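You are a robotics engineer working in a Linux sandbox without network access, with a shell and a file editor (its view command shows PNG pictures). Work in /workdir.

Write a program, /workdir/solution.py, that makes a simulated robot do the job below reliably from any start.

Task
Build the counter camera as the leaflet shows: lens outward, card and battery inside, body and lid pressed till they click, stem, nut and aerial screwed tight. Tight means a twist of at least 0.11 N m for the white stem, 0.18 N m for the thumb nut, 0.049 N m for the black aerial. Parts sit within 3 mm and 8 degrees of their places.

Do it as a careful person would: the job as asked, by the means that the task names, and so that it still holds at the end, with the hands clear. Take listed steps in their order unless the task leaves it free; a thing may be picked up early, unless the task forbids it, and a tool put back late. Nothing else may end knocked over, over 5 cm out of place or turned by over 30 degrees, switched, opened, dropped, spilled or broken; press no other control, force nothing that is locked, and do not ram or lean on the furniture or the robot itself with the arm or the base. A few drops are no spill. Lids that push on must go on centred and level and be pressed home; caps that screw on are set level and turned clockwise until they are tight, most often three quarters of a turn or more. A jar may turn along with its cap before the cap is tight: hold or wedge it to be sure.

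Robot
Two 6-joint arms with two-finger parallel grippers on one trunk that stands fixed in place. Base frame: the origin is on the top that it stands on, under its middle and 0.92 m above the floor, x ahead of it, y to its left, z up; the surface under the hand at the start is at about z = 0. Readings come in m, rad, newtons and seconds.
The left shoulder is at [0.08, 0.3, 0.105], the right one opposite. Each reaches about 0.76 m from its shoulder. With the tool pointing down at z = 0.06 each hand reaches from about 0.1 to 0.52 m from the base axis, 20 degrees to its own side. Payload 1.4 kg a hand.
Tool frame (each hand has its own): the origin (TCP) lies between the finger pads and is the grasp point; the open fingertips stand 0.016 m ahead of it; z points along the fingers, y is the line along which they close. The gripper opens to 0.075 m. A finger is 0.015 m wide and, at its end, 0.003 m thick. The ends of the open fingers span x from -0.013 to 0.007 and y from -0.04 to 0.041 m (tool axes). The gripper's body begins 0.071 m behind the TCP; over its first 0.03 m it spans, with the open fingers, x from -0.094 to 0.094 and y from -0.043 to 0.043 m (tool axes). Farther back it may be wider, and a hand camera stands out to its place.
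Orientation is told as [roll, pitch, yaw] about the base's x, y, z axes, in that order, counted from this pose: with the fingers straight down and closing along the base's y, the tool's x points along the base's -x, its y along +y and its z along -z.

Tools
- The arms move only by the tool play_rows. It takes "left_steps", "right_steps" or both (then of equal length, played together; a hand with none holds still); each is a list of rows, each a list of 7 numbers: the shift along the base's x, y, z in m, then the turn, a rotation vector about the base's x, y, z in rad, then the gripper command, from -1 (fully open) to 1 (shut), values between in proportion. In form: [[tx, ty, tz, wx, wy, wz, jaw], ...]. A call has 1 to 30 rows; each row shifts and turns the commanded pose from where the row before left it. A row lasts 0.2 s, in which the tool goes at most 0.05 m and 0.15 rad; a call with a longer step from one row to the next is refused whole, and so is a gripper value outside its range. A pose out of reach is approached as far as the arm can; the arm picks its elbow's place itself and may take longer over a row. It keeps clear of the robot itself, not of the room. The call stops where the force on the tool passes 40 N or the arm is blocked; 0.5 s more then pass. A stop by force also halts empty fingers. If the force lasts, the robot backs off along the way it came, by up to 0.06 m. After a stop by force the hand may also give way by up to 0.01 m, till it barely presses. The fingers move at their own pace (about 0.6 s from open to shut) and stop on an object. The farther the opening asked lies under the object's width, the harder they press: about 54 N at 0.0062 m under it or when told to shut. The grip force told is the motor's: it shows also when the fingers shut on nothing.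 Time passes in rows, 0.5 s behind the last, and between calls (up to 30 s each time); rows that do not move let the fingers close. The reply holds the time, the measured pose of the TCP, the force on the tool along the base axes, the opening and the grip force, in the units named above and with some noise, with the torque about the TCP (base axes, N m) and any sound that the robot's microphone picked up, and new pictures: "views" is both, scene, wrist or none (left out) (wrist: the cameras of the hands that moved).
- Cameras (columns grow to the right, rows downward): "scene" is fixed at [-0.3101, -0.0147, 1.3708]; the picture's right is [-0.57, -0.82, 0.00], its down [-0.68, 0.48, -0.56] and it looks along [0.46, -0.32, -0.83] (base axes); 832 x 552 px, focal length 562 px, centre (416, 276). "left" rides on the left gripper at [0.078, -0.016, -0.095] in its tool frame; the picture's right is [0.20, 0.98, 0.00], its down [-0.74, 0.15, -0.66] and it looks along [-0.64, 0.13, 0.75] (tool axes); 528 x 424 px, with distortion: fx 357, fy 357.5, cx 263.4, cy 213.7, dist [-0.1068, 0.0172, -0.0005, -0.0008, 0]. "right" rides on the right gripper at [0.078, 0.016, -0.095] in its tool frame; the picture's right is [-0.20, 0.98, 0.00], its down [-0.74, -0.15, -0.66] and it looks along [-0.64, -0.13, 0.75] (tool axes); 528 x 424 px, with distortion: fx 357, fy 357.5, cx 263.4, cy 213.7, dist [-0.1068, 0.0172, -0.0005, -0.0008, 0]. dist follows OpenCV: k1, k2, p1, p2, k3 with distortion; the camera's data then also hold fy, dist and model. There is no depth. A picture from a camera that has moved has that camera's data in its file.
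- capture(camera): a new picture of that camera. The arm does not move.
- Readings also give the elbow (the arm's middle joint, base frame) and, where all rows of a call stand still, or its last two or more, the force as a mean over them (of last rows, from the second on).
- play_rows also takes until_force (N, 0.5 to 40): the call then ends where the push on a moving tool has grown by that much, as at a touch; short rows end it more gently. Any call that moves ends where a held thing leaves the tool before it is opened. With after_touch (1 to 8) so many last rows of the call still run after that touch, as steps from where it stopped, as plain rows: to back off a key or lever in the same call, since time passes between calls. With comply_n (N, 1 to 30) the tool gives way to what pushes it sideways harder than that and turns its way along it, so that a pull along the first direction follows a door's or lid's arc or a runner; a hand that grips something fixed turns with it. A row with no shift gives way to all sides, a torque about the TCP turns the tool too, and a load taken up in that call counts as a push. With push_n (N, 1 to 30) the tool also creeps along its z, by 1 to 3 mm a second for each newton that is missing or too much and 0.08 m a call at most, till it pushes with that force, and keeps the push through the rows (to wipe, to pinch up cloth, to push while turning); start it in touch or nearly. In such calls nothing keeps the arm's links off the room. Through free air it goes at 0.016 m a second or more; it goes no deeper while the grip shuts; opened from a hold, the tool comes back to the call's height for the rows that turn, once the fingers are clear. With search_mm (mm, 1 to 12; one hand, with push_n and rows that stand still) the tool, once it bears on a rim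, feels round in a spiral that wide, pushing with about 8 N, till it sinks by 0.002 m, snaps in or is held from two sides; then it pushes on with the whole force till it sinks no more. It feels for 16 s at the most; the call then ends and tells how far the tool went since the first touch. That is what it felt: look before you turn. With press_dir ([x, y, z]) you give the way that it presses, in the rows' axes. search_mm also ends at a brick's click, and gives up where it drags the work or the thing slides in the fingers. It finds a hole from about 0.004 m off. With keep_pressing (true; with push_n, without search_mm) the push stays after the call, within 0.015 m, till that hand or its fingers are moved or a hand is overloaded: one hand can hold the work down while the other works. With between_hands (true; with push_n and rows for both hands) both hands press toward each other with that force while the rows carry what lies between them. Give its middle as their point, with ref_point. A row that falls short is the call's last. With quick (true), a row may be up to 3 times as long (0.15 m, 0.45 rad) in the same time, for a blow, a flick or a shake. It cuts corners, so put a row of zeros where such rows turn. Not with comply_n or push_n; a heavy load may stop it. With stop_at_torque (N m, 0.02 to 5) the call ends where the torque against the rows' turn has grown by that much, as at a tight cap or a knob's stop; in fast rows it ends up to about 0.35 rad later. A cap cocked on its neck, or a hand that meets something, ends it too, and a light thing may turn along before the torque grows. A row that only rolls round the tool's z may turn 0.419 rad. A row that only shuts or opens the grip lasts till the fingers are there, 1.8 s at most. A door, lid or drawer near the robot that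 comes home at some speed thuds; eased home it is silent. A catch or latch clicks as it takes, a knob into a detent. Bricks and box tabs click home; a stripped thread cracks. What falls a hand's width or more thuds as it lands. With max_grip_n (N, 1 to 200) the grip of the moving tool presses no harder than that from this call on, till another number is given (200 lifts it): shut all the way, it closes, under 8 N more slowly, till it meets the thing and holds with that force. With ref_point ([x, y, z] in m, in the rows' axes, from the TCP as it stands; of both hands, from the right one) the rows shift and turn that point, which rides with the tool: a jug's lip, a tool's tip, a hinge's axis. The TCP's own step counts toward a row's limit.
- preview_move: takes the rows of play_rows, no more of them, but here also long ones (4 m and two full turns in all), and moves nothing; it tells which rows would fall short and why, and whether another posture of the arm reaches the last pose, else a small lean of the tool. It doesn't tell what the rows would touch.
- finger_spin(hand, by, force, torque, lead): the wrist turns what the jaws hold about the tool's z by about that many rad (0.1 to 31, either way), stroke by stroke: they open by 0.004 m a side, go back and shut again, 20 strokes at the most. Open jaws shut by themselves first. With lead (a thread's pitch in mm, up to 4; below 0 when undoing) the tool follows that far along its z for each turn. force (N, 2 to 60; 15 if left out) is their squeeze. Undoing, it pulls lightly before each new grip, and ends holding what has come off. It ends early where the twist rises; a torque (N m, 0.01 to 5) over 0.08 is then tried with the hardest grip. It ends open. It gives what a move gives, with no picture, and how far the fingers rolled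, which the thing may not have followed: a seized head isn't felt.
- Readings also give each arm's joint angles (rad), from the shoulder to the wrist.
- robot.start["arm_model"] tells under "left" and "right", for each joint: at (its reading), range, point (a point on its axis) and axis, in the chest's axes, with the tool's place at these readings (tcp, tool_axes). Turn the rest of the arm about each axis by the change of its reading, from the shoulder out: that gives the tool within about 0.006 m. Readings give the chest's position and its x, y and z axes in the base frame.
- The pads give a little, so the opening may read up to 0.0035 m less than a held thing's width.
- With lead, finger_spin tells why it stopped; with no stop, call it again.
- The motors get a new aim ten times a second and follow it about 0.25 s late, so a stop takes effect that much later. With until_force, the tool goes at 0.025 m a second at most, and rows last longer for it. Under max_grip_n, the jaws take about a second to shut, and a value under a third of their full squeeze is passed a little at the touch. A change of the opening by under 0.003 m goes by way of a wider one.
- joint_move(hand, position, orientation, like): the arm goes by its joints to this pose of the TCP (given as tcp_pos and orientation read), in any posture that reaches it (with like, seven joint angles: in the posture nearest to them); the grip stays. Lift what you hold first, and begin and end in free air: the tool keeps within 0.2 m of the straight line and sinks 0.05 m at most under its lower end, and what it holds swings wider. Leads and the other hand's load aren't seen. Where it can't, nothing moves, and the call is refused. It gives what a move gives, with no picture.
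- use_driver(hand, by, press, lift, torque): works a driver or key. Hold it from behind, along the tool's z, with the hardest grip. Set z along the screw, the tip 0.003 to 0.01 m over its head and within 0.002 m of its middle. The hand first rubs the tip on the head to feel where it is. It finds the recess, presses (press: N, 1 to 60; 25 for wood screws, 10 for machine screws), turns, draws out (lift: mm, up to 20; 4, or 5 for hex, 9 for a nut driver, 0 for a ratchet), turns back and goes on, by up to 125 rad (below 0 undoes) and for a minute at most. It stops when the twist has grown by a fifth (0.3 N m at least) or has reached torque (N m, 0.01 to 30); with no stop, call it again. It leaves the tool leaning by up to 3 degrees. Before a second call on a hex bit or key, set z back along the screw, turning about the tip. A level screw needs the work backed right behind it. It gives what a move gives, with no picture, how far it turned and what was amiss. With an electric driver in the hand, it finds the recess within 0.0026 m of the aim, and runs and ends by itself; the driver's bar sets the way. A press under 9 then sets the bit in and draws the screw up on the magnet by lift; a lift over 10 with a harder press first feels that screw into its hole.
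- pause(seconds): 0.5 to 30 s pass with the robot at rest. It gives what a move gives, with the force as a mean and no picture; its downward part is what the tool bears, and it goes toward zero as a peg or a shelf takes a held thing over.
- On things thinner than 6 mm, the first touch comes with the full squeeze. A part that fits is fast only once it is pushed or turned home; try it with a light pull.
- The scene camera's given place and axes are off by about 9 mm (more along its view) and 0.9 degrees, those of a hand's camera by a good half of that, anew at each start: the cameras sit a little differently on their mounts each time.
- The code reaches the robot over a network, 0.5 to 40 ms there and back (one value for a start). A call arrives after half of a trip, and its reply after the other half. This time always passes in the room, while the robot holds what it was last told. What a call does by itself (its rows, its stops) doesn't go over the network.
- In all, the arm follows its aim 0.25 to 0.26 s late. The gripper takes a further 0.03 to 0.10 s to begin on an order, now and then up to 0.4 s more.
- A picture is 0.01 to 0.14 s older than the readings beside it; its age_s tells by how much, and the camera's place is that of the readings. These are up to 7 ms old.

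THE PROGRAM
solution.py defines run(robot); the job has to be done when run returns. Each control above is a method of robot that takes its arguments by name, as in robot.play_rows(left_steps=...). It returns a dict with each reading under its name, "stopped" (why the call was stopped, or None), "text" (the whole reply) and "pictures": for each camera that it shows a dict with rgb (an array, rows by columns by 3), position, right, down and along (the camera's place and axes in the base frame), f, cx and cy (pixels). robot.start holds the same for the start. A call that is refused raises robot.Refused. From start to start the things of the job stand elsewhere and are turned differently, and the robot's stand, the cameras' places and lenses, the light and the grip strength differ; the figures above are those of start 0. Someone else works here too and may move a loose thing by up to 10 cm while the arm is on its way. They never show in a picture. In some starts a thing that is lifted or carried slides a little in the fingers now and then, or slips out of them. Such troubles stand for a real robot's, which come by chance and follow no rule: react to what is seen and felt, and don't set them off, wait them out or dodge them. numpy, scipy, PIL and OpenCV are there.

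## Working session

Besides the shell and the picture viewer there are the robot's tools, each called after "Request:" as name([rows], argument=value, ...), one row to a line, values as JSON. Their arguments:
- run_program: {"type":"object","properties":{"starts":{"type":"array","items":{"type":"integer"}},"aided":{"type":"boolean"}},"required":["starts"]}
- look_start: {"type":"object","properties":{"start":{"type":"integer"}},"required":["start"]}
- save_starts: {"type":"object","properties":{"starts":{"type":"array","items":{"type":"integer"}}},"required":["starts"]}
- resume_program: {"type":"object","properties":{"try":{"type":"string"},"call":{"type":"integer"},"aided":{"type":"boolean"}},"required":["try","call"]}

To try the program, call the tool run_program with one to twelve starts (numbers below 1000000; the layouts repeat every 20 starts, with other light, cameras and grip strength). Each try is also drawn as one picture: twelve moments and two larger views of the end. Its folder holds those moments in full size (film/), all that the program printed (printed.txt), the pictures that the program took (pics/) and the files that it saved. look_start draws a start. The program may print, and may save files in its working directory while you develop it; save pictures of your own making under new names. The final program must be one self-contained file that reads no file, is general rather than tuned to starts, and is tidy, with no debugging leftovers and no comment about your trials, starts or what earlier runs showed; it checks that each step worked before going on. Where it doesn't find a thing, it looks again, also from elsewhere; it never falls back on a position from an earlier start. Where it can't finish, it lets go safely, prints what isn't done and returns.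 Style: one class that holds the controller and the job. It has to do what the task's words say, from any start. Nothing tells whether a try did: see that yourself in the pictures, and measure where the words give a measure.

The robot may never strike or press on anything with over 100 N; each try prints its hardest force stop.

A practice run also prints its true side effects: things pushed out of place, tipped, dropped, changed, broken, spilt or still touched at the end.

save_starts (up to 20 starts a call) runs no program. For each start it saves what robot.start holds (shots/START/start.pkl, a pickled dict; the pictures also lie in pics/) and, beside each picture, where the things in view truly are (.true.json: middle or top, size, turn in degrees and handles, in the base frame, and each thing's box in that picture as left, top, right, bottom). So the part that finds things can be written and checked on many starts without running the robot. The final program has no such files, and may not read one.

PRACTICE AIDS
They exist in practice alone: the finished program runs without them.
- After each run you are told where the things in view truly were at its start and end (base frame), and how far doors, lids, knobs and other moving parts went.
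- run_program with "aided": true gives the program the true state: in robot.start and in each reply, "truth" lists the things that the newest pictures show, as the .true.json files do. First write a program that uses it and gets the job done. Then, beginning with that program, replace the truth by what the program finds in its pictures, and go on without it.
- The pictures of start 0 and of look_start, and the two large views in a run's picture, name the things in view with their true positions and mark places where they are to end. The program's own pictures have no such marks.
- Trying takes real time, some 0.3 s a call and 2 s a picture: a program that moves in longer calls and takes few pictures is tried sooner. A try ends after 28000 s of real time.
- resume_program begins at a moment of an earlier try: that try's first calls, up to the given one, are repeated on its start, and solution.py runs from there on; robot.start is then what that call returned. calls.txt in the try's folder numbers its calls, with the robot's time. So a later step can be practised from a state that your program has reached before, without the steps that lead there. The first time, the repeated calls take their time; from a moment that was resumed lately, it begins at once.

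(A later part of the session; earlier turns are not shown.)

```bash
cd /workdir; cat src/c_motion.py
```

```text
    def look(self, *hands, searching=False):
        """Takes a picture with each hand's camera and corrects the belief; returns the things that it bears out."""
        seen = set()
        for hand in hands:
            pic = self.snap(hand)
            fits = self.study(hand, pic)
            seen |= {name for name, fit in fits.items() if fit.good}
            if searching:
                self.search(hand, pic, fits)
        return seen

    def snap(self, hand):
        return picture(self.call('capture', camera=hand)['pictures'][hand])

    # ------------------------------------------------------------ room

    def riders(self, name):
        """A thing and all that is mounted on it."""
        return [name] + [rider for other in self.known if self.parent[other] == name for rider in self.riders(other)]

    def load(self, hand):
        """Points on all that a hand carries, in its tool frame."""
        return np.vstack([np.zeros((0, 3))] + [place(self.relation(name, hand)[0], SHAPES[name].skin)
                                               for name in self.riders(hand)[1:]])

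    def surroundings(self, hand=None, without=()):
        """Shapes and poses of all that stands on the counter, less what the hand carries."""
        skipped = (self.riders(hand) if hand else []) + list(without)
        return [(SHAPES[name], self.where(name)) for name in self.known if name not in skipped] + self.zones

    def room(self, hand, q, width=None, load=None, things=None):
        """The least clearance at each posture, for the fingers with their load and for the arm."""
        arm = self.arms[hand]
        tool, balls = self.posture(hand, np.reshape(q, (-1, 6)))
        skin = np.vstack([fingers(round(width or arm.width, 3)).skin, self.load(hand) if load is None else load])
        points = np.concatenate([balls, place(tool, skin)], 1)
        free = points[..., 2].copy()
        for form, frame in self.surroundings(hand) if things is None else things:
            free = np.minimum(free, distances(form, frame, points))
        count = len(arm.radii)
        gripper = slice(count - len(GRIPPER), count)
        upper_arm = norm(balls[:, gripper, None] - balls[:, None, :3], axis=-1) - arm.radii[:3] + 10 * MM
        free[:, gripper] = np.minimum(free[:, gripper], upper_arm.min(-1))
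        return free[:, count:].min(1), (free[:, :count] - arm.radii).min(1)

    def cover(self, hand, q):
        """Balls that cover an arm with its fingers and load at each posture."""
        arm = self.arms[hand]
        tool, balls = self.posture(hand, np.reshape(q, (-1, 6)))
        skin = np.vstack([fingers(round(arm.width, 3)).skin[::9], self.load(hand)[::12]])
        return np.concatenate([balls, place(tool, skin)], 1), np.r_[arm.radii, np.full(len(skin), 8 * MM)]

    def apart(self, hand, q):
        """The clearance at each posture from the other arm and from the postures that it has claimed."""
        mate = self.arms[OTHER[hand]]
        points, radii = self.cover(hand, q)
        free = np.full(len(points), np.inf)
        others, sizes = self.cover(OTHER[hand], np.vstack([mate.q, mate.claim]))
        for centres in others:
            gaps = cdist(points.reshape(-1, 3), centres) - sizes
            free = np.minimum(free, (gaps.min(1).reshape(len(points), -1) - radii).min(1))
        return free - 8 * MM

    def claim(self, hand, postures):
        """Keeps the other arm out of the postures in which a hand is about to work."""
        arm, mate = self.arms[hand], OTHER[hand]
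        self.arms[mate].claim, arm.claim = np.zeros((2, 0, 6))
        if self.apart(hand, postures).min() < 10 * MM:
            self.park(mate)
        arm.claim = np.reshape(postures, (-1, 6))

    def between(self, start, end, step=.05):
        count = int(np.abs(end - start).max() / step) + 1
        return start + np.outer(np.arange(1, count + 1) / count, end - start)

    def route(self, hand, goal, width):
        """Postures to pass on a free way to the goal, high over the counter; None if there is none."""
        arm, things = self.arms[hand], self.surroundings(hand)
        ends = np.array([arm.q, goal])

        def free(q):
            return np.min([*self.room(hand, q, width, things=things), self.apart(hand, q)], axis=0)

        places, slack = self.posture(hand, ends)[0][:, :3, 3], free(ends) - 1.5 * MM

        def passable(q):
            tool = self.posture(hand, q)[0]
            away = norm(tool[:, None, :3, 3] - places, axis=2)
            needed = np.minimum((slack + .15 * away).min(1), 16 * MM)
            aside = norm(tool[:, None, :2, 3] - places[:, :2], axis=2)
            high = np.minimum((places[:, 2] + .8 * aside - 10 * MM).min(1), .12)
            return (free(q) > needed) & (tool[:, 2, 3] > high)

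        def clear(start, end):
            return passable(self.between(start, end)).all()

        if clear(*ends):
            return [goal]
        raised = self.posture(hand, ends)[0][:, None] + lifted(np.linspace(.02, .12, 4)) - np.eye(4)
        above = self.joints_for(hand, raised, ends[:, None])[0].reshape(-1, 6)
        mixes = ends[0] + self.random.random((300, 1)) * (ends[1] - ends[0])
        scatter = self.random.normal(size=(300, 6)) * (.3, .35, .35, .4, .4, .5) * np.linspace(.3, 1.5, 300)[:, None]
        stops = np.vstack([above, mixes + scatter - (0, .15, .1, .1, 0, 0), REST])
        stops = stops.clip(arm.limits[0] + .08, arm.limits[1] - .08)
        stops = stops[passable(stops)]
        nodes = np.vstack([ends, stops])
        lengths = norm((nodes[:, None] - nodes) * (1.5, 1.5, 1.2, .8, .6, .4), axis=2) + .1
        checked = set()
        for _ in range(250):
            before = shortest_path(lengths, indices=0, return_predecessors=True)[1]
            way = [1]
            while way[-1] > 0:
                way.append(before[way[-1]])
            if way[-1] < 0:
                break
            blocked = next((leg for leg in zip(way, way[1:])
                            if leg not in checked and not (clear(*nodes[list(leg)]) and not checked.add(leg))), None)
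            if blocked is None:
                return list(nodes[way[-2::-1]])
            lengths[blocked] = lengths[blocked[::-1]] = np.inf
        return None

    # ------------------------------------------------------------ moving

    def call(self, tool, **arguments):
        reply = getattr(self.robot, tool)(**arguments)
        if 'left_tcp_pos' in reply:
            self.take_readings(reply)
            sounds = ' '.join(re.findall(r'heard: (.*)', reply['text']))
            self.latches += sounds.count('snap') - sounds.count('pop')
        return reply

    def rows(self, hand, postures):
        """Rows that take the commanded pose through the postures, and the pose where they end."""
        arm = self.arms[hand]
        poses = np.concatenate([[arm.aim], self.chain(hand, np.array(postures) + arm.trim).tool])
        turns = rotvec(poses[1:] @ inv(poses[:-1]))
        shifts = np.diff(poses[:, :3, 3], axis=0)
        parts = np.ceil(np.maximum(norm(shifts, axis=1) / .049, norm(turns, axis=1) / .148)).clip(1).astype(int)
        rows = np.c_[shifts / parts[:, None], turns / parts[:, None], np.full(len(parts), 1 - 2 * arm.jaw / OPEN)]
        return np.repeat(rows, parts, axis=0), poses[-1]

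    def play(self, hand, postures, **options):
        """Moves through the postures; tells whether the arm got to the end."""
        arm = self.arms[hand]
        rows, arm.aim = self.rows(hand, postures)
        for first in range(0, len(rows), 30):
            reply = self.call('play_rows', **{hand + '_steps': rows[first:first + 30].tolist()}, **options)
            if re.search('commanded pose|out of reach', reply['text']) or 'push_n' in options:
                arm.aim, arm.trim, arm.tied = self.read_pose(hand), np.zeros(6), False
                if arm.holds and 'left the tool' in reply['text']:
                    self.lose(hand)
                return False
        return True

    def commanded(self, hand):
        arm = self.arms[hand]
        return self.ideal_joints(hand, arm.aim, arm.q)[0] - arm.trim

    def travel(self, hand, goal, jaw=None):
        """Takes the arm to a posture by a free way, asking the other arm to make room if need be."""
        arm = self.arms[hand]
        width = arm.width if arm.holds else max(arm.width, jaw or 0)
        way = self.route(hand, goal, width)
        if way is None and self.park(OTHER[hand]):
            way = self.route(hand, goal, width)
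        if way is None:
            return False
        arm.trim = np.zeros(6)
        postures, start = [], self.commanded(hand)
        for end in way:
            fine = np.vstack([start, self.between(start, end, .02)])
            tools = self.chain(hand, fine).tool
            steps = np.abs(gap(tools[:-1], tools[1:]))
            pace = np.maximum(norm(steps[:, :3], axis=1) / .04, norm(steps[:, 3:], axis=1) / .135).max() * len(steps)
            count = int(pace) + 2
            postures += list(start + np.outer(np.r_[(np.arange(1, count) - .4) / (count - .8), 1], end - start))
            start = end
        jaw = arm.jaw if arm.holds or jaw is None else jaw
        arm.jaw = max(arm.jaw, jaw)
        if not self.play(hand, postures + [goal]):
            return False
        if not arm.tied:
            self.tie(hand)
        return jaw == arm.jaw or self.set_jaw(hand, jaw)

    def tie(self, hand):
        """Makes the commanded pose, which a stop leaves a little uncertain, a known one again."""
        arm = self.arms[hand]
        turn = Rotation.from_matrix((arm.aim @ FINGERS_DOWN)[:3, :3]).as_euler('xyz')
        with contextlib.suppress(self.robot.Refused):
            self.call('joint_move', hand=hand, position=arm.aim[:3, 3].tolist(), orientation=turn.tolist(),
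                      like=self.reply[hand + '_joint angles'])
            arm.tied = True

    def park(self, hand):
        """Takes an arm out of the way; tells whether it had to move for that."""
        arm = self.arms[hand]
        arm.claim = np.zeros((0, 6))
        if norm(arm.q - REST) < .1 or self.route(hand, REST, arm.width) is None:
            return False
        return self.travel(hand, REST)

    def line(self, hand, target, step=10 * MM, **options):
        """Moves the tool straight to a true pose."""
        start = self.commanded(hand)
        begin = self.posture(hand, start)[0]
        way = gap(begin, target)
        count = int(max(norm(way[:3]) / step, norm(way[3:]) / .1)) + 1
        shares = np.arange(1, count + 1)[:, None] / count
        postures, margins = self.joints_for(hand, begin @ pose(shares * way[:3], shares * way[3:]), start)
        if margins.min() < -.5:
            return False
        low, high = self.arms[hand].limits
        return self.play(hand, postures.clip(low + .02, high - .02), **options)

    def settle(self, hand, target, point=PAD, tolerance=.8 * MM, tries=5):
        """Nudges the command till the readings put a point of the tool where the target has it."""
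        arm = self.arms[hand]
        goal = self.joints_for(hand, target, arm.q)[0]
        for _ in range(tries):
            miss = place(self.where(hand), point[None]) - place(target, point[None])
            if norm(miss * (1, 1, .5)) < tolerance and norm(gap(self.where(hand), target)[3:]) < .02:
                return True
            arm.trim = (self.commanded(hand) + arm.trim - goal + .9 * (goal - arm.q)).clip(-.02, .02)
            self.play(hand, [goal])
        return False

    def bear(self, hand, posture, force, point=PAD):
        """Leans the soft arm from a posture so that a point of the tool bears straight down with that force."""
        now = self.chain(hand, posture)
        levers = np.cross(now.axes, place(now.tool, point[None])[0] - now.points)[:, 2]
        self.arms[hand].trim = np.zeros(6)
        self.play(hand, self.between(self.commanded(hand), posture - force * levers / STIFFNESS, .012))

    def ascend(self, hand, height):
        """Raises the tool straight up, and makes up for what it falls short."""
        target = lifted(height) @ self.where(hand)
        self.line(hand, target)
        short = target[2, 3] - self.where(hand)[2, 3]
        if short > 4 * MM:
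            self.line(hand, lifted(short) @ target)

    def set_jaw(self, hand, width, **options):
        self.arms[hand].jaw = min(width, OPEN)
        return self.play(hand, [self.commanded(hand)], **options)

    def wake(self):
        """Raises both hands from where they start and takes them aside."""
        for hand in SIDE:
            self.line(hand, lifted(28 * MM) @ self.where(hand))
            self.play(hand, list(self.between(self.commanded(hand), REST, .06)))
            self.tie(hand)

    # ------------------------------------------------------------ viewpoints

    def viewpoints(self, hand, point, distance, elevation, rows=(70, 150), count=900):
        """Postures with room around them from which a hand's camera sees a point."""
        draw = self.random.uniform
        up, about = draw(*elevation, count) * DEG, draw(-np.pi, np.pi, count)
        sight = np.c_[np.cos(up) * np.cos(about), np.cos(up) * np.sin(about), -np.sin(up)]
        ray = rays(self.lens, np.c_[draw(230, 300, count), draw(*rows, count)])
        axis = np.cross(ray, sight)
        aimed = pose(turn=unit(axis) * np.arctan2(norm(axis, axis=1), (ray * sight).sum(1))[:, None])
        cameras = pose(point - sight * draw(*distance, (count, 1)), sight * draw(-np.pi, np.pi, (count, 1))) @ aimed
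        tools = cameras @ inv(self.value[hand, 'camera'])
        q, margins = self.joints_for(hand, tools)
        kept = np.flatnonzero((margins > .08) & (np.abs(q[:, 4] - np.pi / 2) < 1.2) & (tools[:, 2, 3] > .1))
        if len(kept):
            kept = kept[np.min([*self.room(hand, q[kept], OPEN), self.apart(hand, q[kept])], axis=0) > 22 * MM]
        return q[kept], cameras[kept]

    def view(self, hand, name, viewer, point):
        """Goes to where the camera learns most about a thing's pose against another, at a point."""
        arm = self.arms[hand]
        postures, cameras = self.viewpoints(hand, point, (.13, .33), (8, 65), (40, 190), 4000)
        screens, back = self.screens(hand), self.where((hand, 'camera'))
        about = adjoint(inv(self.where(name)) @ pose(point))
        sight = cameras[:, :3, 3] - point
        crossing = norm(np.cross(unit(sight), unit(self.where((OTHER[hand], 'camera'))[:3, 3] - point)), axis=1)
        order = np.argsort(norm(sight, axis=1) / .1 - 2 * crossing + .3 * norm(postures - arm.q, axis=1))[:30]
        worth = []
        for q, camera in zip(postures[order], cameras[order]):
            change = inv(camera) @ back
            planes = {key: p if key == hand else moved_planes(p, change, 0) for key, p in screens[0].items()}
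            moved = planes, np.c_[place(change, screens[1][:, :3]), screens[1][:, 3]]
            blur = np.zeros((6, 6))
            for thing in (name, viewer):
                seen = outline(self.lens, SHAPES[thing], inv(camera) @ self.where(thing), self.screen_for(thing, moved))
                rows = seen.rows[seen.rim] @ adjoint(inv(self.where(thing)) @ self.where(name)) @ about
                blur += inv(rows.T @ rows + np.diag(1 / np.square([4e-3] * 3 + [.05] * 3)))
            own = unit(self.where((OTHER[hand], 'camera'))[:3, 3] - point) @ self.where(name)[:3, :3]
            worth.append(-np.log(own @ blur[:3, :3] @ own + .1 * blur[:3, :3].trace()) - .15 * norm(q - arm.q))
        return any(self.travel(hand, postures[order[k]], OPEN) for k in np.argsort(worth)[::-1][:3])

    def glance(self, interest):
        """Looks from where a free hand sees most of the counter's cells of interest; returns the cells seen."""
        options = []
        for hand, arm in self.arms.items():
            points = self.random.choice(COUNTER, 1500, p=interest / interest.sum())
            mate = self.arms[OTHER[hand]]
            balls = self.posture(OTHER[hand], mate.q)[1]
            for q, camera in list(zip(*self.viewpoints(hand, points, (.24, .36), (45, 85), count=len(points))))[:60]:
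                cells = place(inv(camera), COUNTER)
                seen = (np.abs(project(self.lens, cells) - (264, 125)) < (215, 85)).all(1) & (norm(cells, axis=1) < .4)
                seen[seen] = ~behind_balls(cells[seen], np.c_[place(inv(camera), balls), mate.radii])
                way = norm(q - arm.q)
                if way > .2:
                    options.append((interest @ seen / (2 + way) * (.2 if arm.holds else 1), hand, q, seen))
        for _, hand, q, seen in sorted(options, key=lambda option: -option[0])[:4]:
            if self.travel(hand, q, OPEN):
                self.look(hand, searching=True)
                return seen
        for hand in SIDE:
            self.park(hand)
        return np.zeros(len(COUNTER), bool)

    def find(self, *names):
        """Looks around, first near their last places, till two pictures agree on where each of these things is."""
        unseen = np.ones(len(COUNTER))
        for _ in range(30 + 4 * len(names)):
            missing = [name for name in names if self.trust[self.root(name)] < 2]
            if not missing:
                return
            interest = unseen * (1 if any(map(self.is_lost, missing)) else 1e-3)
            for name in set(missing) & set(self.known):
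                away = distances(SHAPES[name], self.where(name), COUNTER)
                near = away < away.min() + 15 * MM
                interest += 8 * unseen * (away < .11) if self.is_lost(name) else 40 * near / near.sum() * unseen ** .3
            for arm in self.arms.values():
                arm.claim = np.zeros((0, 6))
            unseen[self.glance(interest)] *= .25
        raise RuntimeError('found no ' + ' and no '.join(missing))

    def survey(self):
        """Finds all things of the job, keeping high over the counter till their places are known."""
        with contextlib.suppress(RuntimeError):
            self.find(*SHAPES)
        self.find('leaflet', 'foot', *SEATS)
        edge = min(place(self.where(name), SHAPES[name].corners)[:, 1].min() for name in SEATS) - 30 * MM
        self.zones = [(zone, np.eye(4)) for zone in KEEP_OUT] + [(GOODS, pose(min(edge, -.28) * Y))]
```

```bash
cd /workdir; cat src/d_plan.py
```

```text
    # ------------------------------------------------------------ planning

    def ease(self, hand, tools, widths, things, load=np.zeros((0, 3))):
        """How well each column of tool poses suits a hand with its jaws so wide; below 0: not at all."""
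        q, margins = self.joints_for(hand, tools)
        ease = np.minimum(margins.min(0) - .05, .25) / .25
        ease[(np.abs(q[..., 4] - np.pi / 2) > 1.25).any(0)] = -1
        widths = np.broadcast_to(widths, ease.shape)
        for width in np.unique(widths):
            chosen = np.flatnonzero((ease > 0) & (widths == width))
            if len(chosen):
                tips, arm = self.room(hand, q[:, chosen], min(width, OPEN), load, things)
                free = np.minimum((tips + 2 * MM) / (4 * MM), arm / (12 * MM)).reshape(len(tools), -1).min(0)
                ease[chosen] = np.minimum(ease[chosen], free - .4)
        return ease

    def pick_ease(self, hand, name, frame, things):
        """How well each grip suits a part that lies at a pose."""
        ways = grips(name)
        tools = lifted(np.array([0, HOVER, 2.5 * HOVER]))[:, None] @ frame @ ways.tools
        return self.ease(hand, tools, ways.widths + 2 * GAPE, things)

    def seat_ease(self, hand, name, frame, things):
        """How well each grip suits for taking a part down to its seat, in the best of its turns."""
        ways, seat = grips(name), SEATS[name]
        rises = np.array([seat.drop, seat.hover]) * MM
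        ease = self.ease(hand, frame @ lifted(rises)[:, None] @ ways.tools, ways.widths + GAPE, things)
        alike = np.abs(wrapped(ways.yaws[:, None] - ways.yaws, seat.period * DEG)) < 1e-3
        return np.where(alike & (ways.pitches[:, None] == ways.pitches), ease, -1).max(1)

    def stroke_plan(self, name):
        """The hand and the tool poses, in clockwise order, for the longest stroke around a part on its seat."""
        ways, things, plans = grips(name), self.surroundings(without=[name]), []
        over = SHAPES[name].corners[:, 2].max() - GRIPS[name].at[2] * MM + 1.3 * HOVER
        tools = pose(self.seat(name)[:3, 3]) @ lifted(np.array([0, 5 * MM, over]))[:, None] @ ways.tools
        for hand in SIDE:
            ease, access = (self.ease(hand, poses, ways.widths + 2 * GAPE, things) for poses in (tools[:2], tools[2:]))
            for pitch in PITCHES:
                ring = np.tile(np.flatnonzero(ways.pitches == pitch)[::-1], 2)
                for first, length in itertools.product(range(len(ALL_ROUND)), range(3, 11)):
                    run = ring[first:first + length]
                    if ease[run].min() > .2 and access[run].max() > 0:
                        worth = np.log(length) + .3 * ease[run].min() + .1 * ease[run].mean() - pitch
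                        plans.append(Record(hand=hand, tools=ways.tools[run], over=over, door=access[run].argmax(),
                                            worth=worth))
        require(plans, f'no hand has room to turn the {name}')
        return max(plans, key=lambda plan: plan.worth)

    def bearing_worth(self, bearing, lying):
        """How well the rest of the job goes with the arm pointing that way."""
        frames = {'foot': pose(self.where('foot')[:3, 3], bearing * Z)}
        stand, worth = self.surroundings(without=SEATS), 0
        for name, seat in SEATS.items():
            frames[name] = frames[seat.on] @ pose(np.multiply(seat.at, MM))
            if name not in ('stem', 'nut'):
                later = list(SEATS)[list(SEATS).index(name) + 1:]
                things = stand + [(SHAPES[other], self.where(other)) for other in later]
                seated = {hand: self.seat_ease(hand, name, frames[name], things) - grips(name).costs for hand in SIDE}
                direct = max(np.minimum(seated[hand], lying[name][hand]).max() for hand in SIDE)
                relayed = max(ease.max() for ease in seated.values()) - (2 if name == 'card' else .7)
                ease = max(direct, relayed)
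                aside = norm(self.where(name)[:2, 3] - frames['arm'][:2, 3] + .03 * frames['arm'][:2, 1])
                worth += ease - 2 * (ease < -.5) - (name != 'arm') * max(0, 1 - aside / .1) * 3
            stand = stand + [(SHAPES[name], frames[name])]
        return worth

    def choose_bearing(self):
        """Turns the frame of the round stem, and with it all later seats, the way that suits best."""
        lying = {name: {hand: self.pick_ease(hand, name, self.where(name), self.surroundings(without=[name]))
                        - grips(name).costs for hand in SIDE} for name in SEATS if name not in ('stem', 'nut')}
        bearings = np.arange(18) * 20 * DEG
        worth = np.array([self.bearing_worth(bearing, lying) for bearing in bearings])
        best = bearings[(worth + .5 * np.roll(worth, 1) + .2 * np.roll(worth, -1)).argmax()]
        self.turn_frame('stem', best - heading(self.where('stem')))

    def turn_frame(self, name, angle):
        """Takes the frame of a symmetric thing to be turned about its axis."""
        self.value[name], back = self.value[name] @ yawed(angle), adjoint(yawed(-angle))
        self.cov[self.slot[name]] = back @ self.cov[self.slot[name]]
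        self.cov[:, self.slot[name]] = self.cov[:, self.slot[name]] @ back.T

    def transfer_plan(self, name):
        """The hand and grip to take a part with, and a place to set it down on the way if it needs one."""
        things, costs = self.surroundings(without=[name]), grips(name).costs
        lying = np.array([self.pick_ease(hand, name, self.where(name), things) for hand in SIDE])
        seated = np.array([self.seat_ease(hand, name, self.seat(name), things) for hand in SIDE])

        def best(first, second):
            ease = np.minimum(first, second)
            worth = np.where(ease > 0, ease - costs, -9)
            side, choice = np.unravel_index(worth.argmax(), worth.shape)
            return Record(hand=list(SIDE)[side], choice=choice, worth=worth.max(), relay=None)

        plans = [best(lying, seated)]
        if plans[0].worth < .1 and name != 'card':
            for spot in self.free_spots(name, things):
                relay = np.array([self.pick_ease(hand, name, spot, things) for hand in SIDE])
                plan = best(lying, relay)
                plan.relay, plan.worth = spot, min(plan.worth, best(relay, seated).worth) - .7
                plans.append(plan)
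        plan = max(plans, key=lambda plan: plan.worth)
        require(plan.worth > -5, f'no hand gets the {name} to its seat')
        return plan

    def easiest(self, tools, widths, things, costs):
        """The hand and the index of the tool pose that is easiest to come down to from above."""
        tools = lifted(np.array([0, HOVER, 2.5 * HOVER]))[:, None] @ tools
        ease = np.array([self.ease(hand, tools, widths, things) for hand in SIDE])
        require(ease.max() > 0, 'no hand has room to get there')
        way = np.array([norm(gap(self.where(hand), tools[0])[:, 3:], axis=1) for hand in SIDE])
        side, choice = np.unravel_index(np.where(ease > 0, ease - costs - .05 * way, -9).argmax(), ease.shape)
        return list(SIDE)[side], choice

    def free_spots(self, name, things, count=40):
        """Poses on the bare counter, in reach of the arms, where a part has room around it."""
        spots = np.c_[self.random.uniform((.17, -.17), (.45, .35), (600, 2)), np.zeros(600)]
        columns = spots[:, None] + np.outer([5, 40, 100, 150], MM * Z)
        free = np.min([distances(form, frame, columns).min(1) for form, frame in things], axis=0)
        spots = spots[np.argsort(-np.minimum(free - SHAPES[name].radius, 40 * MM), kind='stable')[:count]]
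        return pose(spots, np.outer(self.random.uniform(0, 2 * np.pi, count), Z))

    def seat(self, name):
        """The pose of a part that sits in its place."""
        return self.where(SEATS[name].on) @ pose(np.multiply(SEATS[name].at, MM))
```

```bash
cd /workdir; cat src/e_job.py
```

```text
    # ------------------------------------------------------------ handling

    def headroom(self, name, tool):
        """How far open fingers at a tool pose have to rise to be well clear of a part."""
        top = place(self.where(name), SHAPES[name].corners)[:, 2].max()
        return np.clip(top - place(tool, PAD[None])[0, 2] + 1.4 * HOVER, HOVER, 3 * HOVER)

    def arrive(self, hand, tools, jaw=None):
        """Travels to the first of the tool poses, and keeps the other arm clear of them all."""
        postures = self.joints_for(hand, tools)[0]
        self.claim(hand, postures)
        require(self.travel(hand, postures[0], jaw), f'the {hand} arm found no free way')

    def confirm(self, name, hand):
        """Looks at a part that a hand is about to touch; if it is not there, it has to be found anew."""
        if name not in self.look(hand, searching=True):
            self.trust[self.root(name)] = min(self.trust[self.root(name)], 1)
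            raise RuntimeError(f'the {name} was not where it had been seen')

    def grasp(self, hand, name, choice):
        """Comes down on a part and shuts the fingers on it in one of its grips."""
        arm, ways = self.arms[hand], grips(name)
        grip, width = ways.tools[choice], ways.widths[choice]
        planned = self.where(name)
        rise = self.headroom(name, planned @ grip)
        self.arrive(hand, lifted(np.array([rise, 0])) @ planned @ grip, min(width + 2 * GAPE + 6 * MM, OPEN))
        self.loosen(self.root(name), (1, 1, 0, 0, 0, 10))
        self.confirm(name, hand)
        if norm(gap(planned @ grip, self.where(name) @ grip) * (1, 1, 1, .05, .05, .05)) > 12 * MM:
            raise RuntimeError(f'the {name} has moved')
        self.line(hand, lifted(rise) @ self.where(name) @ grip)
        require(self.line(hand, self.where(name) @ grip, until_force=15), f'the fingers met something at the {name}')
        self.confirm(name, hand)
        self.settle(hand, self.where(name) @ grip, tolerance=1.2 * MM)
        self.set_jaw(hand, 0, max_grip_n=GRIPS[name].squeeze)
        if not -4.5 * MM < arm.width - width < 2.5 * MM:
            self.set_jaw(hand, width + 2 * GAPE)
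            self.trust[self.root(name)] = 1
            raise RuntimeError(f'the fingers missed the {name}')

    def pick(self, hand, name, choice):
        """Takes a part and lifts it; the pads centre it and set it square."""
        self.grasp(hand, name, choice)
        grip, pad = grips(name).tools[choice], pose(PAD)
        slip = gap(pad, self.relation(name, hand)[0] @ grip @ pad) * (1, 0, 1, 0, 1, 0)
        self.believe(name, hand, pad @ pose(slip[:3], slip[3:]) @ inv(grip @ pad), IN_HAND, grip @ pad)
        self.arms[hand].holds = name
        self.ascend(hand, 2 * HOVER)

    def let_go(self, hand, parent):
        """Opens the fingers a little; the part stays with the parent."""
        arm = self.arms[hand]
        name, arm.holds = arm.holds, None
        self.hand_over(name, parent)
        self.set_jaw(hand, arm.width + GAPE + 2 * MM)

    def withdraw(self, hand, name):
        self.ascend(hand, self.headroom(name, self.where(hand)))

    def ground(self, name, deviation):
        """Believes a part to stand on the counter, straight under where it was."""
        frame = self.where(name)
        self.believe(name, None, pose(frame[:3, 3] * (1, 1, 0), heading(frame) * Z), deviation)

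    def lose(self, hand):
        """Notes that a part has slipped out of a hand."""
        name, self.arms[hand].holds = self.arms[hand].holds, None
        self.ground(name, ON_COUNTER)
        self.trust[name] = 0
        raise RuntimeError(f'the {name} slipped out of the fingers')

    def put_down(self, hand, spot):
        """Sets the held part down on the counter."""
        name = self.arms[hand].holds
        self.arrive(hand, lifted(np.array([2 * HOVER, 0])) @ spot @ inv(self.value[name]))
        self.look(hand)
        self.line(hand, lifted(-1.5 * MM) @ spot @ inv(self.value[name]), until_force=10)
        self.let_go(hand, None)
        self.ground(name, (3, 3, .3, 2, 2, 50))
        self.withdraw(hand, name)

    def fetch(self, name):
        """Gets a part into a hand in a way that suits its seat; returns that hand."""
        for _ in range(3):
            if self.parent[name] in SIDE:
                break
            self.find(name, 'foot')
            plan = self.transfer_plan(name)
            self.pick(plan.hand, name, plan.choice)
            if plan.relay is not None:
                self.put_down(plan.hand, plan.relay)
        require(self.parent[name] in SIDE, f'no grip on the {name} suits its seat')
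        return self.parent[name]

    # ------------------------------------------------------------ fitting

    def held_over(self, hand, rises):
        """Tool poses that hold the hand's part at these heights over its seat."""
        name = self.arms[hand].holds
        return self.seat(name) @ lifted(rises) @ inv(self.value[name])

    def rise(self, name):
        return gap(self.seat(name), self.where(name))[2]

    def approach(self, hand):
        """Carries the held part over its seat, turned the easiest way; returns the hands whose cameras watch."""
        arm = self.arms[hand]
        name, seat = arm.holds, SEATS[arm.holds]
        rises = np.array([seat.hover, seat.entry, seat.drop]) * MM
        turns = np.arange(0, 360, seat.period) * DEG
        tools = self.seat(name) @ lifted(rises)[:, None] @ yawed(turns) @ inv(self.value[name])
        ease = self.ease(hand, tools, arm.width + GAPE, self.surroundings(hand))
        twist = np.abs(self.joints_for(hand, tools[0])[0][:, 5])
        self.turn_frame(name, -turns[(ease - .1 * twist).argmax()])
        self.arrive(hand, self.held_over(hand, rises))
        self.loosen(name, IN_HAND, inv(self.value[name]) @ pose(PAD))
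        self.look(hand)
        mouth = place(self.seat(name), np.array([[*GRIPS[name].at[:2], seat.entry]]) * MM)[0]
        return [hand] + [OTHER[hand]] * self.view(OTHER[hand], name, seat.on, mouth)

    def watch(self, name, cameras):
        """Looks at a part and at what has been built so far; both have to be where they are believed to be."""
        seen = self.look(*cameras)
        if not seen & set(self.mounted) - {name}:
            self.trust['foot'] = min(self.trust['foot'], 1)
            raise RuntimeError('the foot was not where it had been seen')
        return name in seen

    def line_up(self, hand, cameras):
        """Brings the held part to rest just over the mouth of its seat, by what the cameras see."""
        name = self.arms[hand].holds
        entry = SEATS[name].entry * MM
        for clear in (7 * MM, 3 * MM, 3 * MM):
            require(self.watch(name, cameras), f'the {name} was not seen in the fingers')
            miss = gap(self.seat(name) @ lifted(entry), self.where(name))
            if norm(miss[:2]) < .8 * MM and miss[2] < 5 * MM and norm(miss[3:]) < .025:
                break
            target = self.held_over(hand, entry + clear)
            if abs(miss[2] - clear) > 2 * MM:
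                self.line(hand, target, 4 * MM)
            self.settle(hand, target, self.value[name][:3, 3], clear / 5, 3)

    def feel_in(self, hand):
        """Bears lightly on the mouth of the seat, and feels around on it if need be; tells whether the part sank in."""
        arm = self.arms[hand]
        name = arm.holds
        entry = SEATS[name].entry * MM
        for depth in (3 * MM, 5 * MM):
            self.line(hand, self.held_over(hand, entry - depth), 2 * MM)
            if self.rise(name) < entry - 3 * MM:
                return True
            level = self.joints_for(hand, self.held_over(hand, self.rise(name)), arm.q)[0]
            arm.trim = (arm.trim + .9 * (level - arm.q)).clip(-.025, .025)
        self.play(hand, [self.commanded(hand)], push_n=4, press_dir=[0, 0, -1], search_mm=4)
        return self.rise(name) < entry - 3 * MM

    def lower(self, hand, cameras):
        """Lets the held part down into its seat."""
        name = self.arms[hand].holds
        seat = SEATS[name]
        for _ in range(4):
            self.line_up(hand, cameras)
            if self.feel_in(hand):
                if self.rise(name) > seat.drop * MM + MM:
                    self.line(hand, self.held_over(hand, seat.drop * MM), 3 * MM, until_force=12)
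                self.look(*cameras)
                if self.rise(name) < max(seat.drop + 3.5, .5 * seat.entry) * MM:
                    return
            self.arms[hand].trim = np.zeros(6)
            self.line(hand, self.held_over(hand, seat.entry * MM + 5 * MM))
            self.loosen(name, IN_HAND, inv(self.value[name]) @ pose(PAD))
            self.loosen('foot', (2, 2, 0, 0, 0, 20))
        raise RuntimeError(f'the {name} did not go into its seat')

    def take_seated(self, name, rise, deviation):
        """Believes a part to be centred on its seat; only the stem's frame and the arm are free to turn there."""
        seat = SEATS[name]
        turn = heading(inv(self.seat(name)) @ self.where(name)) * (name in ('stem', 'arm'))
        relative = yawed(turn) @ pose(np.multiply(seat.at, MM)) @ lifted(rise)
        self.believe(name, seat.on, relative, deviation, BOSS if name == 'arm' else np.eye(4))

    def install(self, name):
        """Fetches a part, puts it into its seat and lets go of it."""
        if name in self.mounted:
            return
        hand = self.fetch(name)
        self.find('foot')
        cameras = self.approach(hand)
        self.lower(hand, cameras)
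        if name == 'body':
            require(self.press(hand, PAD, 1), 'the body did not click')
        self.let_go(hand, SEATS[name].on)
        self.take_seated(name, np.clip(self.rise(name), 0, SEATS[name].drop * MM),
                         (.3, .3, 1, 70, 20, 60) if name == 'arm' else (.3, .3, 2.5, 8, 8, 8))
        self.mounted.append(name)
        self.withdraw(hand, name)
        self.look(*cameras)

    # ------------------------------------------------------------ latches

    def press(self, hand, point, latches):
        """Bears down harder and harder till so many latches have been heard to take; tells whether they have."""
        posture = self.arms[hand].q
        for force in (4, 8, 12, 16, 20, 25):
            if self.latches >= latches:
                break
            self.bear(hand, posture, force, point)
        self.bear(hand, self.arms[hand].q, 0)
        return self.latches >= latches

    def press_lid(self):
        """Presses the middle of the lid with the tips of the shut fingers, which cannot pry at the body."""
        yaws, pitches = np.array(list(itertools.product(np.arange(12) * 30 * DEG, PITCHES))).T
        touches = lifted(SHAPES['lid'].corners[:, 2].max()) @ pointing(yaws, pitches) @ pose(-TIP)
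        hand, choice = self.easiest(self.where('lid') @ touches, MM, self.surroundings(without=LATCHED), pitches)
        touch = touches[choice]
        self.arrive(hand, lifted(np.array([HOVER, 0])) @ self.where('lid') @ touch, 0)
        self.confirm('lid', hand)
        self.line(hand, lifted(3 * MM) @ self.where('lid') @ touch)
        self.settle(hand, lifted(2 * MM) @ self.where('lid') @ touch, TIP, 2 * MM, 3)
        self.line(hand, lifted(-MM) @ self.where('lid') @ touch)
        self.press(hand, TIP, len(LATCHED))
        self.ascend(hand, 2 * HOVER)

    def rearm(self, name, latches):
        """Lifts a part a little, without which a latch that has let go does not take again, and presses it back."""
        ways = grips(name)
        hand, choice = self.easiest(self.where(name) @ ways.tools, ways.widths + 2 * GAPE,
                                    self.surroundings(without=LATCHED), ways.costs)
        self.grasp(hand, name, choice)
        posture, height = self.arms[hand].q, self.where(hand)[2, 3]
        for force in range(3, 8):
            self.bear(hand, posture, -force)
            if self.where(hand)[2, 3] > height + 2.5 * MM:
                break
        for force in (0, 4, 8):
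            if self.latches < latches:
                self.bear(hand, posture, force)
        self.bear(hand, self.arms[hand].q, 0)
        self.set_jaw(hand, ways.widths[choice] + 2 * GAPE)
        self.withdraw(hand, name)

    def latch(self):
        """Sees to it that the body and the lid, as far as they are on, have clicked and not come loose since."""
        names = [name for name in LATCHED if name in self.mounted]
        if self.latches < len(names):
            self.find('foot')
            if 'lid' in names:
                self.press_lid()
        if self.latches < len(names):
            self.rearm(names[-1], len(names))
        require(self.latches >= len(names), 'a latch did not take')

    # ------------------------------------------------------------ screwing

    def ring(self, name, plan, rises):
        """The tool poses of a stroke around a part at these heights over its seat, and their postures."""
        tools = pose(self.seat(name)[:3, 3]) @ lifted(rises * np.ones(len(plan.tools))) @ plan.tools
        return tools, self.joints_for(plan.hand, tools)[0]

    def stroke(self, name, plan, squeeze):
        """Grips a part, turns it clockwise and goes back open; tells whether the twist stopped it at once."""
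        hand, width = plan.hand, GRIPS[name].width * MM
        rise = np.clip(self.rise(name), 0, 8 * MM)
        tools, postures = self.ring(name, plan, rise - np.linspace(0, MM, len(plan.tools)))
        self.settle(hand, tools[0], tolerance=1.2 * MM, tries=3)
        self.set_jaw(hand, 0, max_grip_n=squeeze)
        require(abs(self.arms[hand].width - width) < 5 * MM, f'the fingers missed the {name}')
        self.play(hand, postures[1:], stop_at_torque=1.5 * THREADS[name].tight)
        stiff = 'torque' in (self.reply['stopped'] or '')
        reached = norm(postures - self.arms[hand].q, axis=1).argmin()
        self.set_jaw(hand, width + 2 * GAPE)
        self.play(hand, self.ring(name, plan, rise)[1][reached::-1])
        self.loosen(name, (0, 0, .7, 0, 0, 0))
        self.loosen('foot', (1, 1, 0, 0, 0, 20))
        if name == 'nut':
            self.loosen('arm', (0, 0, 0, 20, 5, 100), BOSS)
        return stiff and reached < 4

    def screw(self, name):
        """Turns a part, stroke by stroke, till it is down and the twist tells twice running that it is tight."""
        self.find('foot')
        plan = self.stroke_plan(name)
        hand, door, over = plan.hand, plan.door, self.ring(name, plan, plan.over)[0]
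        self.arrive(hand, np.concatenate([over[[door]], self.ring(name, plan, 0)[0]]),
                    GRIPS[name].width * MM + 2 * GAPE + 2 * MM)
        cameras = [hand] + [OTHER[hand]] * self.view(OTHER[hand], name, SEATS[name].on, self.seat(name)[:3, 3])
        self.watch(name, cameras)
        require(self.line(hand, self.ring(name, plan, self.rise(name))[0][door], until_force=15),
                f'the fingers met something at the {name}')
        self.play(hand, self.ring(name, plan, self.rise(name))[1][door::-1])
        tight, turned = 0, 0
        for _ in range(45):
            stiff = self.stroke(name, plan, THREADS[name].squeeze * np.clip(turned / (2 * np.pi), 1, 2))
            self.watch(name, cameras)
            down = self.rise(name) < 1.5 * MM
            tight = tight + 1 if stiff and down else 0
            turned += down * len(plan.tools) * 15 * DEG
            if tight == 2:
                break
        self.play(hand, self.ring(name, plan, 0)[1][:door + 1])
        self.ascend(hand, plan.over)
        require(tight == 2, f'the {name} did not come tight')
        for part in ['arm'] * (name == 'nut') + [name]:
            self.take_seated(part, 0, (.3, .3, .5, 8, 8, 30 if part == 'arm' else 8))

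    # ------------------------------------------------------------ the job

    def back_off(self):
        """Lifts any hand that is down among the things, opening it first unless it carries a part."""
        for hand, arm in self.arms.items():
            if min(self.room(hand, arm.q))[0] < 12 * MM:
                arm.trim = np.zeros(6)
                if not arm.holds and arm.jaw < arm.width - MM:
                    self.set_jaw(hand, arm.width + 2 * GAPE)
                self.ascend(hand, 2 * HOVER)
            arm.claim = np.zeros((0, 6))

    def persist(self, step, *arguments, tries=7):
        """Does a step, and begins it anew from free air each time that it breaks off."""
        for _ in range(tries):
            try:
                return step(*arguments)
            except (RuntimeError, self.robot.Refused) as setback:
                print('Trying again:', setback)
            with contextlib.suppress(RuntimeError, self.robot.Refused):
                self.back_off()
        raise RuntimeError('too many setbacks')

    def assemble(self, name):
        """Does the leaflet's step for one part."""
        if name == 'arm':
            self.choose_bearing()
        self.persist(self.install, name)
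        if name in THREADS:
            self.persist(self.screw, name)
        self.persist(self.latch)
        self.done.append(name)

    def stand_back(self):
        """Sets down whatever is still in a hand and takes both arms out of the way."""
        for hand, arm in self.arms.items():
            with contextlib.suppress(RuntimeError, self.robot.Refused):
                if arm.holds:
                    name, things = arm.holds, self.surroundings(hand)
                    spots = self.free_spots(name, things)
                    self.put_down(hand, spots[self.ease(hand, spots[None] @ inv(self.value[name]), arm.width, things).argmax()])
            with contextlib.suppress(RuntimeError, self.robot.Refused):
                self.park(hand)

    def build(self):
        """Does the whole job, or as much of it as can be done, and says what is left."""
        try:
            self.wake()
            self.survey()
            for name in SEATS:
                self.assemble(name)
            print('The camera is built.')
        except (RuntimeError, self.robot.Refused) as reason:
            print(f'Giving up: {reason}. Not done:', ', '.join(name for name in SEATS if name not in self.done))
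        self.stand_back()


def run(robot):
    CameraBuilder(robot).build()
```

```bash
cd /workdir; cat solution.py; cat rep.sh lg.sh; ./rep.sh 015 | cut -c1-200 | head -150
```

```text
import sys; sys.path.insert(0,'/workdir')
from devx import *
@guard
def run(robot):
    c=Dev.restore(robot,'/workdir/runs/015_start27/snap_body.pkl');c.pics=False
    for a in c.arms.values():a.links=a.links[1:];a.centres=a.centres[1:];a.radii=a.radii[1:]
    plan=c.stroke_plan('nut');h=plan.hand;tools=c.ring('nut',plan,0)[0];T=tools[len(tools)//2]
    c.arrive(h,lifted(np.array([.025,0]))@T,.042);c.view(OTHER[h],'nut','stem',c.seat('stem')[:3,3]+.05*Z);c.look(h,OTHER[h])
    T=c.ring('nut',plan,0)[0][len(tools)//2]
    c.line(h,T);c.settle(h,T);c.set_jaw(h,0,max_grip_n=54)
    def twist(M):
        a=c.arms[h];q=a.q.copy();now=c.chain(h,q);a.trim=np.zeros(6);y0=c.where(h)
        c.play(h,c.between(c.commanded(h),q-M*now.axes[:,2]/STIFFNESS,.02));c.call('pause',seconds=.5);r=c.reply;c.snap(OTHER[h]);t=c.truth
        say('TW %.2f read %.2f'%(M,r[h+'_torque'][2]),'tool %.1f'%(heading(c.where(h))/DEG),*['%s %s'%(k,t[k]['yaw']) for k in('foot','stem','arm','nut')],t['arm']['centre'])
        return t['stem']['yaw']-t['foot']['yaw']
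    s0=twist(0)
    for top in (.4,.6,.8,1.,1.3):
        for M in (.1,.2,.3,.4,.5,.6,.7,.8):
            if twist(-M)-s0>3:break
        for M in (0,.2,.3,.3,top,top,0):s0=twist(M)
#!/bin/sh
# short digest of runs: rep.sh NNN
for d in runs/$1*; do echo "== $d: $(grep -c ADOPT $d/log.txt) adopt; $(grep snapshot $d/log.txt | grep -v back | awk '{printf "%s@%s ",$3,$5}') $(grep snapshot $d/log.txt | tail -1 | awk '{print $6,$7}')"; grep -A1 "PRINT\|Error" $d/log.txt | grep -v "^--\|^#" | sed 's/PRINT Trying again: //; s/=== snapshot back[0-9]* call/@/; s/ t[0-9]* cpu[0-9]*//' | tr '\n' ' ' | cut -c1-700; echo; grep HEARD $d/log.txt | sed "s/HEARD //; s/[][']//g" | tr '\n' ';'; echo; done
#!/bin/sh
# lg.sh RUN FROM TO [grep -v pattern]
awk -v a=$2 -v b=$3 '/^#/{n=substr($1,2)+0} n>=a&&n<=b' runs/$1/log.txt | grep -v "${4:-^===}" | sed "s/ play / /; s/  */ /g; s/\[ /[/g; s/'max_grip_n'/mg/; s/'until_force'/uf/; s/'stop_at_torque'/st/; s/the torque grew by the amount asked; cm/TQ/; s/ t[0-9]* / /; s/\.\([] ]\)/\1/g" | cut -c1-${W:-150}
== runs/015_start20: 12 adopt; stem@97 arm@218 nut@250 body@424 card@470 battery@506 lid@541 aerial@598  t1432 cpu226
a latch did not take @ 751 a latch did not take @ 779 a latch did not take @ 811 a latch did not take @ 842 a latch did not take @ 872 a latch did not take @ 904 a latch did not take @ 933 PRINT Givin

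465 snap 1;596 snap 2;624 pop 1;
== runs/015_start21: 14 adopt; stem@74 arm@169  t408 cpu98
the foot was not where it had been seen @ 194 the foot was not where it had been seen @ 200 the foot was not where it had been seen @ 205 the foot was not where it had been seen @ 210 the foot was not


== runs/015_start22: 13 adopt; stem@127 arm@282 nut@318 body@597 card@641 battery@677 lid@715  t1346 cpu207
the nut did not go into its seat @ 409 a latch did not take @ 785 the lid was not where it had been seen @ 800 the lid was not where it had been seen @ 805 the lid was not where it had been seen @ 824

636 snap 1;717 pop 0;746 snap 1;763 snap, pop 1;
== runs/015_start23: 16 adopt; stem@167 arm@308 nut@344 body@534 card@568 battery@597 lid@632 aerial@679  t1434 cpu226
no hand has room to get there @ 844 no hand has room to get there @ 856 no hand has room to get there @ 868 no hand has room to get there @ 881 no hand has room to get there @ 893 no hand has room to 

561 snap 1;628 pop 0;629 snap 1;677 snap 2;707 pop 1;
== runs/015_start24: 17 adopt; stem@189 arm@309 nut@357 body@543 card@583 battery@620 lid@653 aerial@695  t1308 cpu302
PRINT The camera is built. 

578 snap 1;693 snap 2;724 pop 1;850 snap 2;
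== runs/015_start25: 14 adopt; stem@96 arm@205 nut@239 body@393 card@435 battery@469 lid@525  t1149 cpu252
the lid did not go into its seat @ 628 the left arm found no free way @ 689 the left arm found no free way @ 689 the left arm found no free way @ 689 the left arm found no free way @ 689 the left arm 

430 snap 1;543 pop 0;631 snap 1;642 pop 0;680 thud 0;
== runs/015_start26: 13 adopt; stem@72 arm@207 nut@243 body@444  t770 cpu140
the body was not seen in the fingers @ 464 the body was not seen in the fingers @ 471 the body was not seen in the fingers @ 478 the body was not seen in the fingers @ 483 the body was not seen in the


== runs/015_start27: 13 adopt; stem@42 arm@158 nut@212 body@401 card@457 battery@486 lid@520 aerial@566  t1081 cpu158
a latch did not take @ 728 a latch did not take @ 756 PRINT The camera is built. 

452 snap 1;563 snap 2;605 pop 1;780 snap 2;
```

```bash
cd /workdir; ls runs/016/* | head -30; cat runs/016/*/log.txt | cut -c1-200 | head -120
```

```text
ls: cannot access 'runs/016/*': No such file or directory
cat: 'runs/016/*/log.txt': No such file or directory
```

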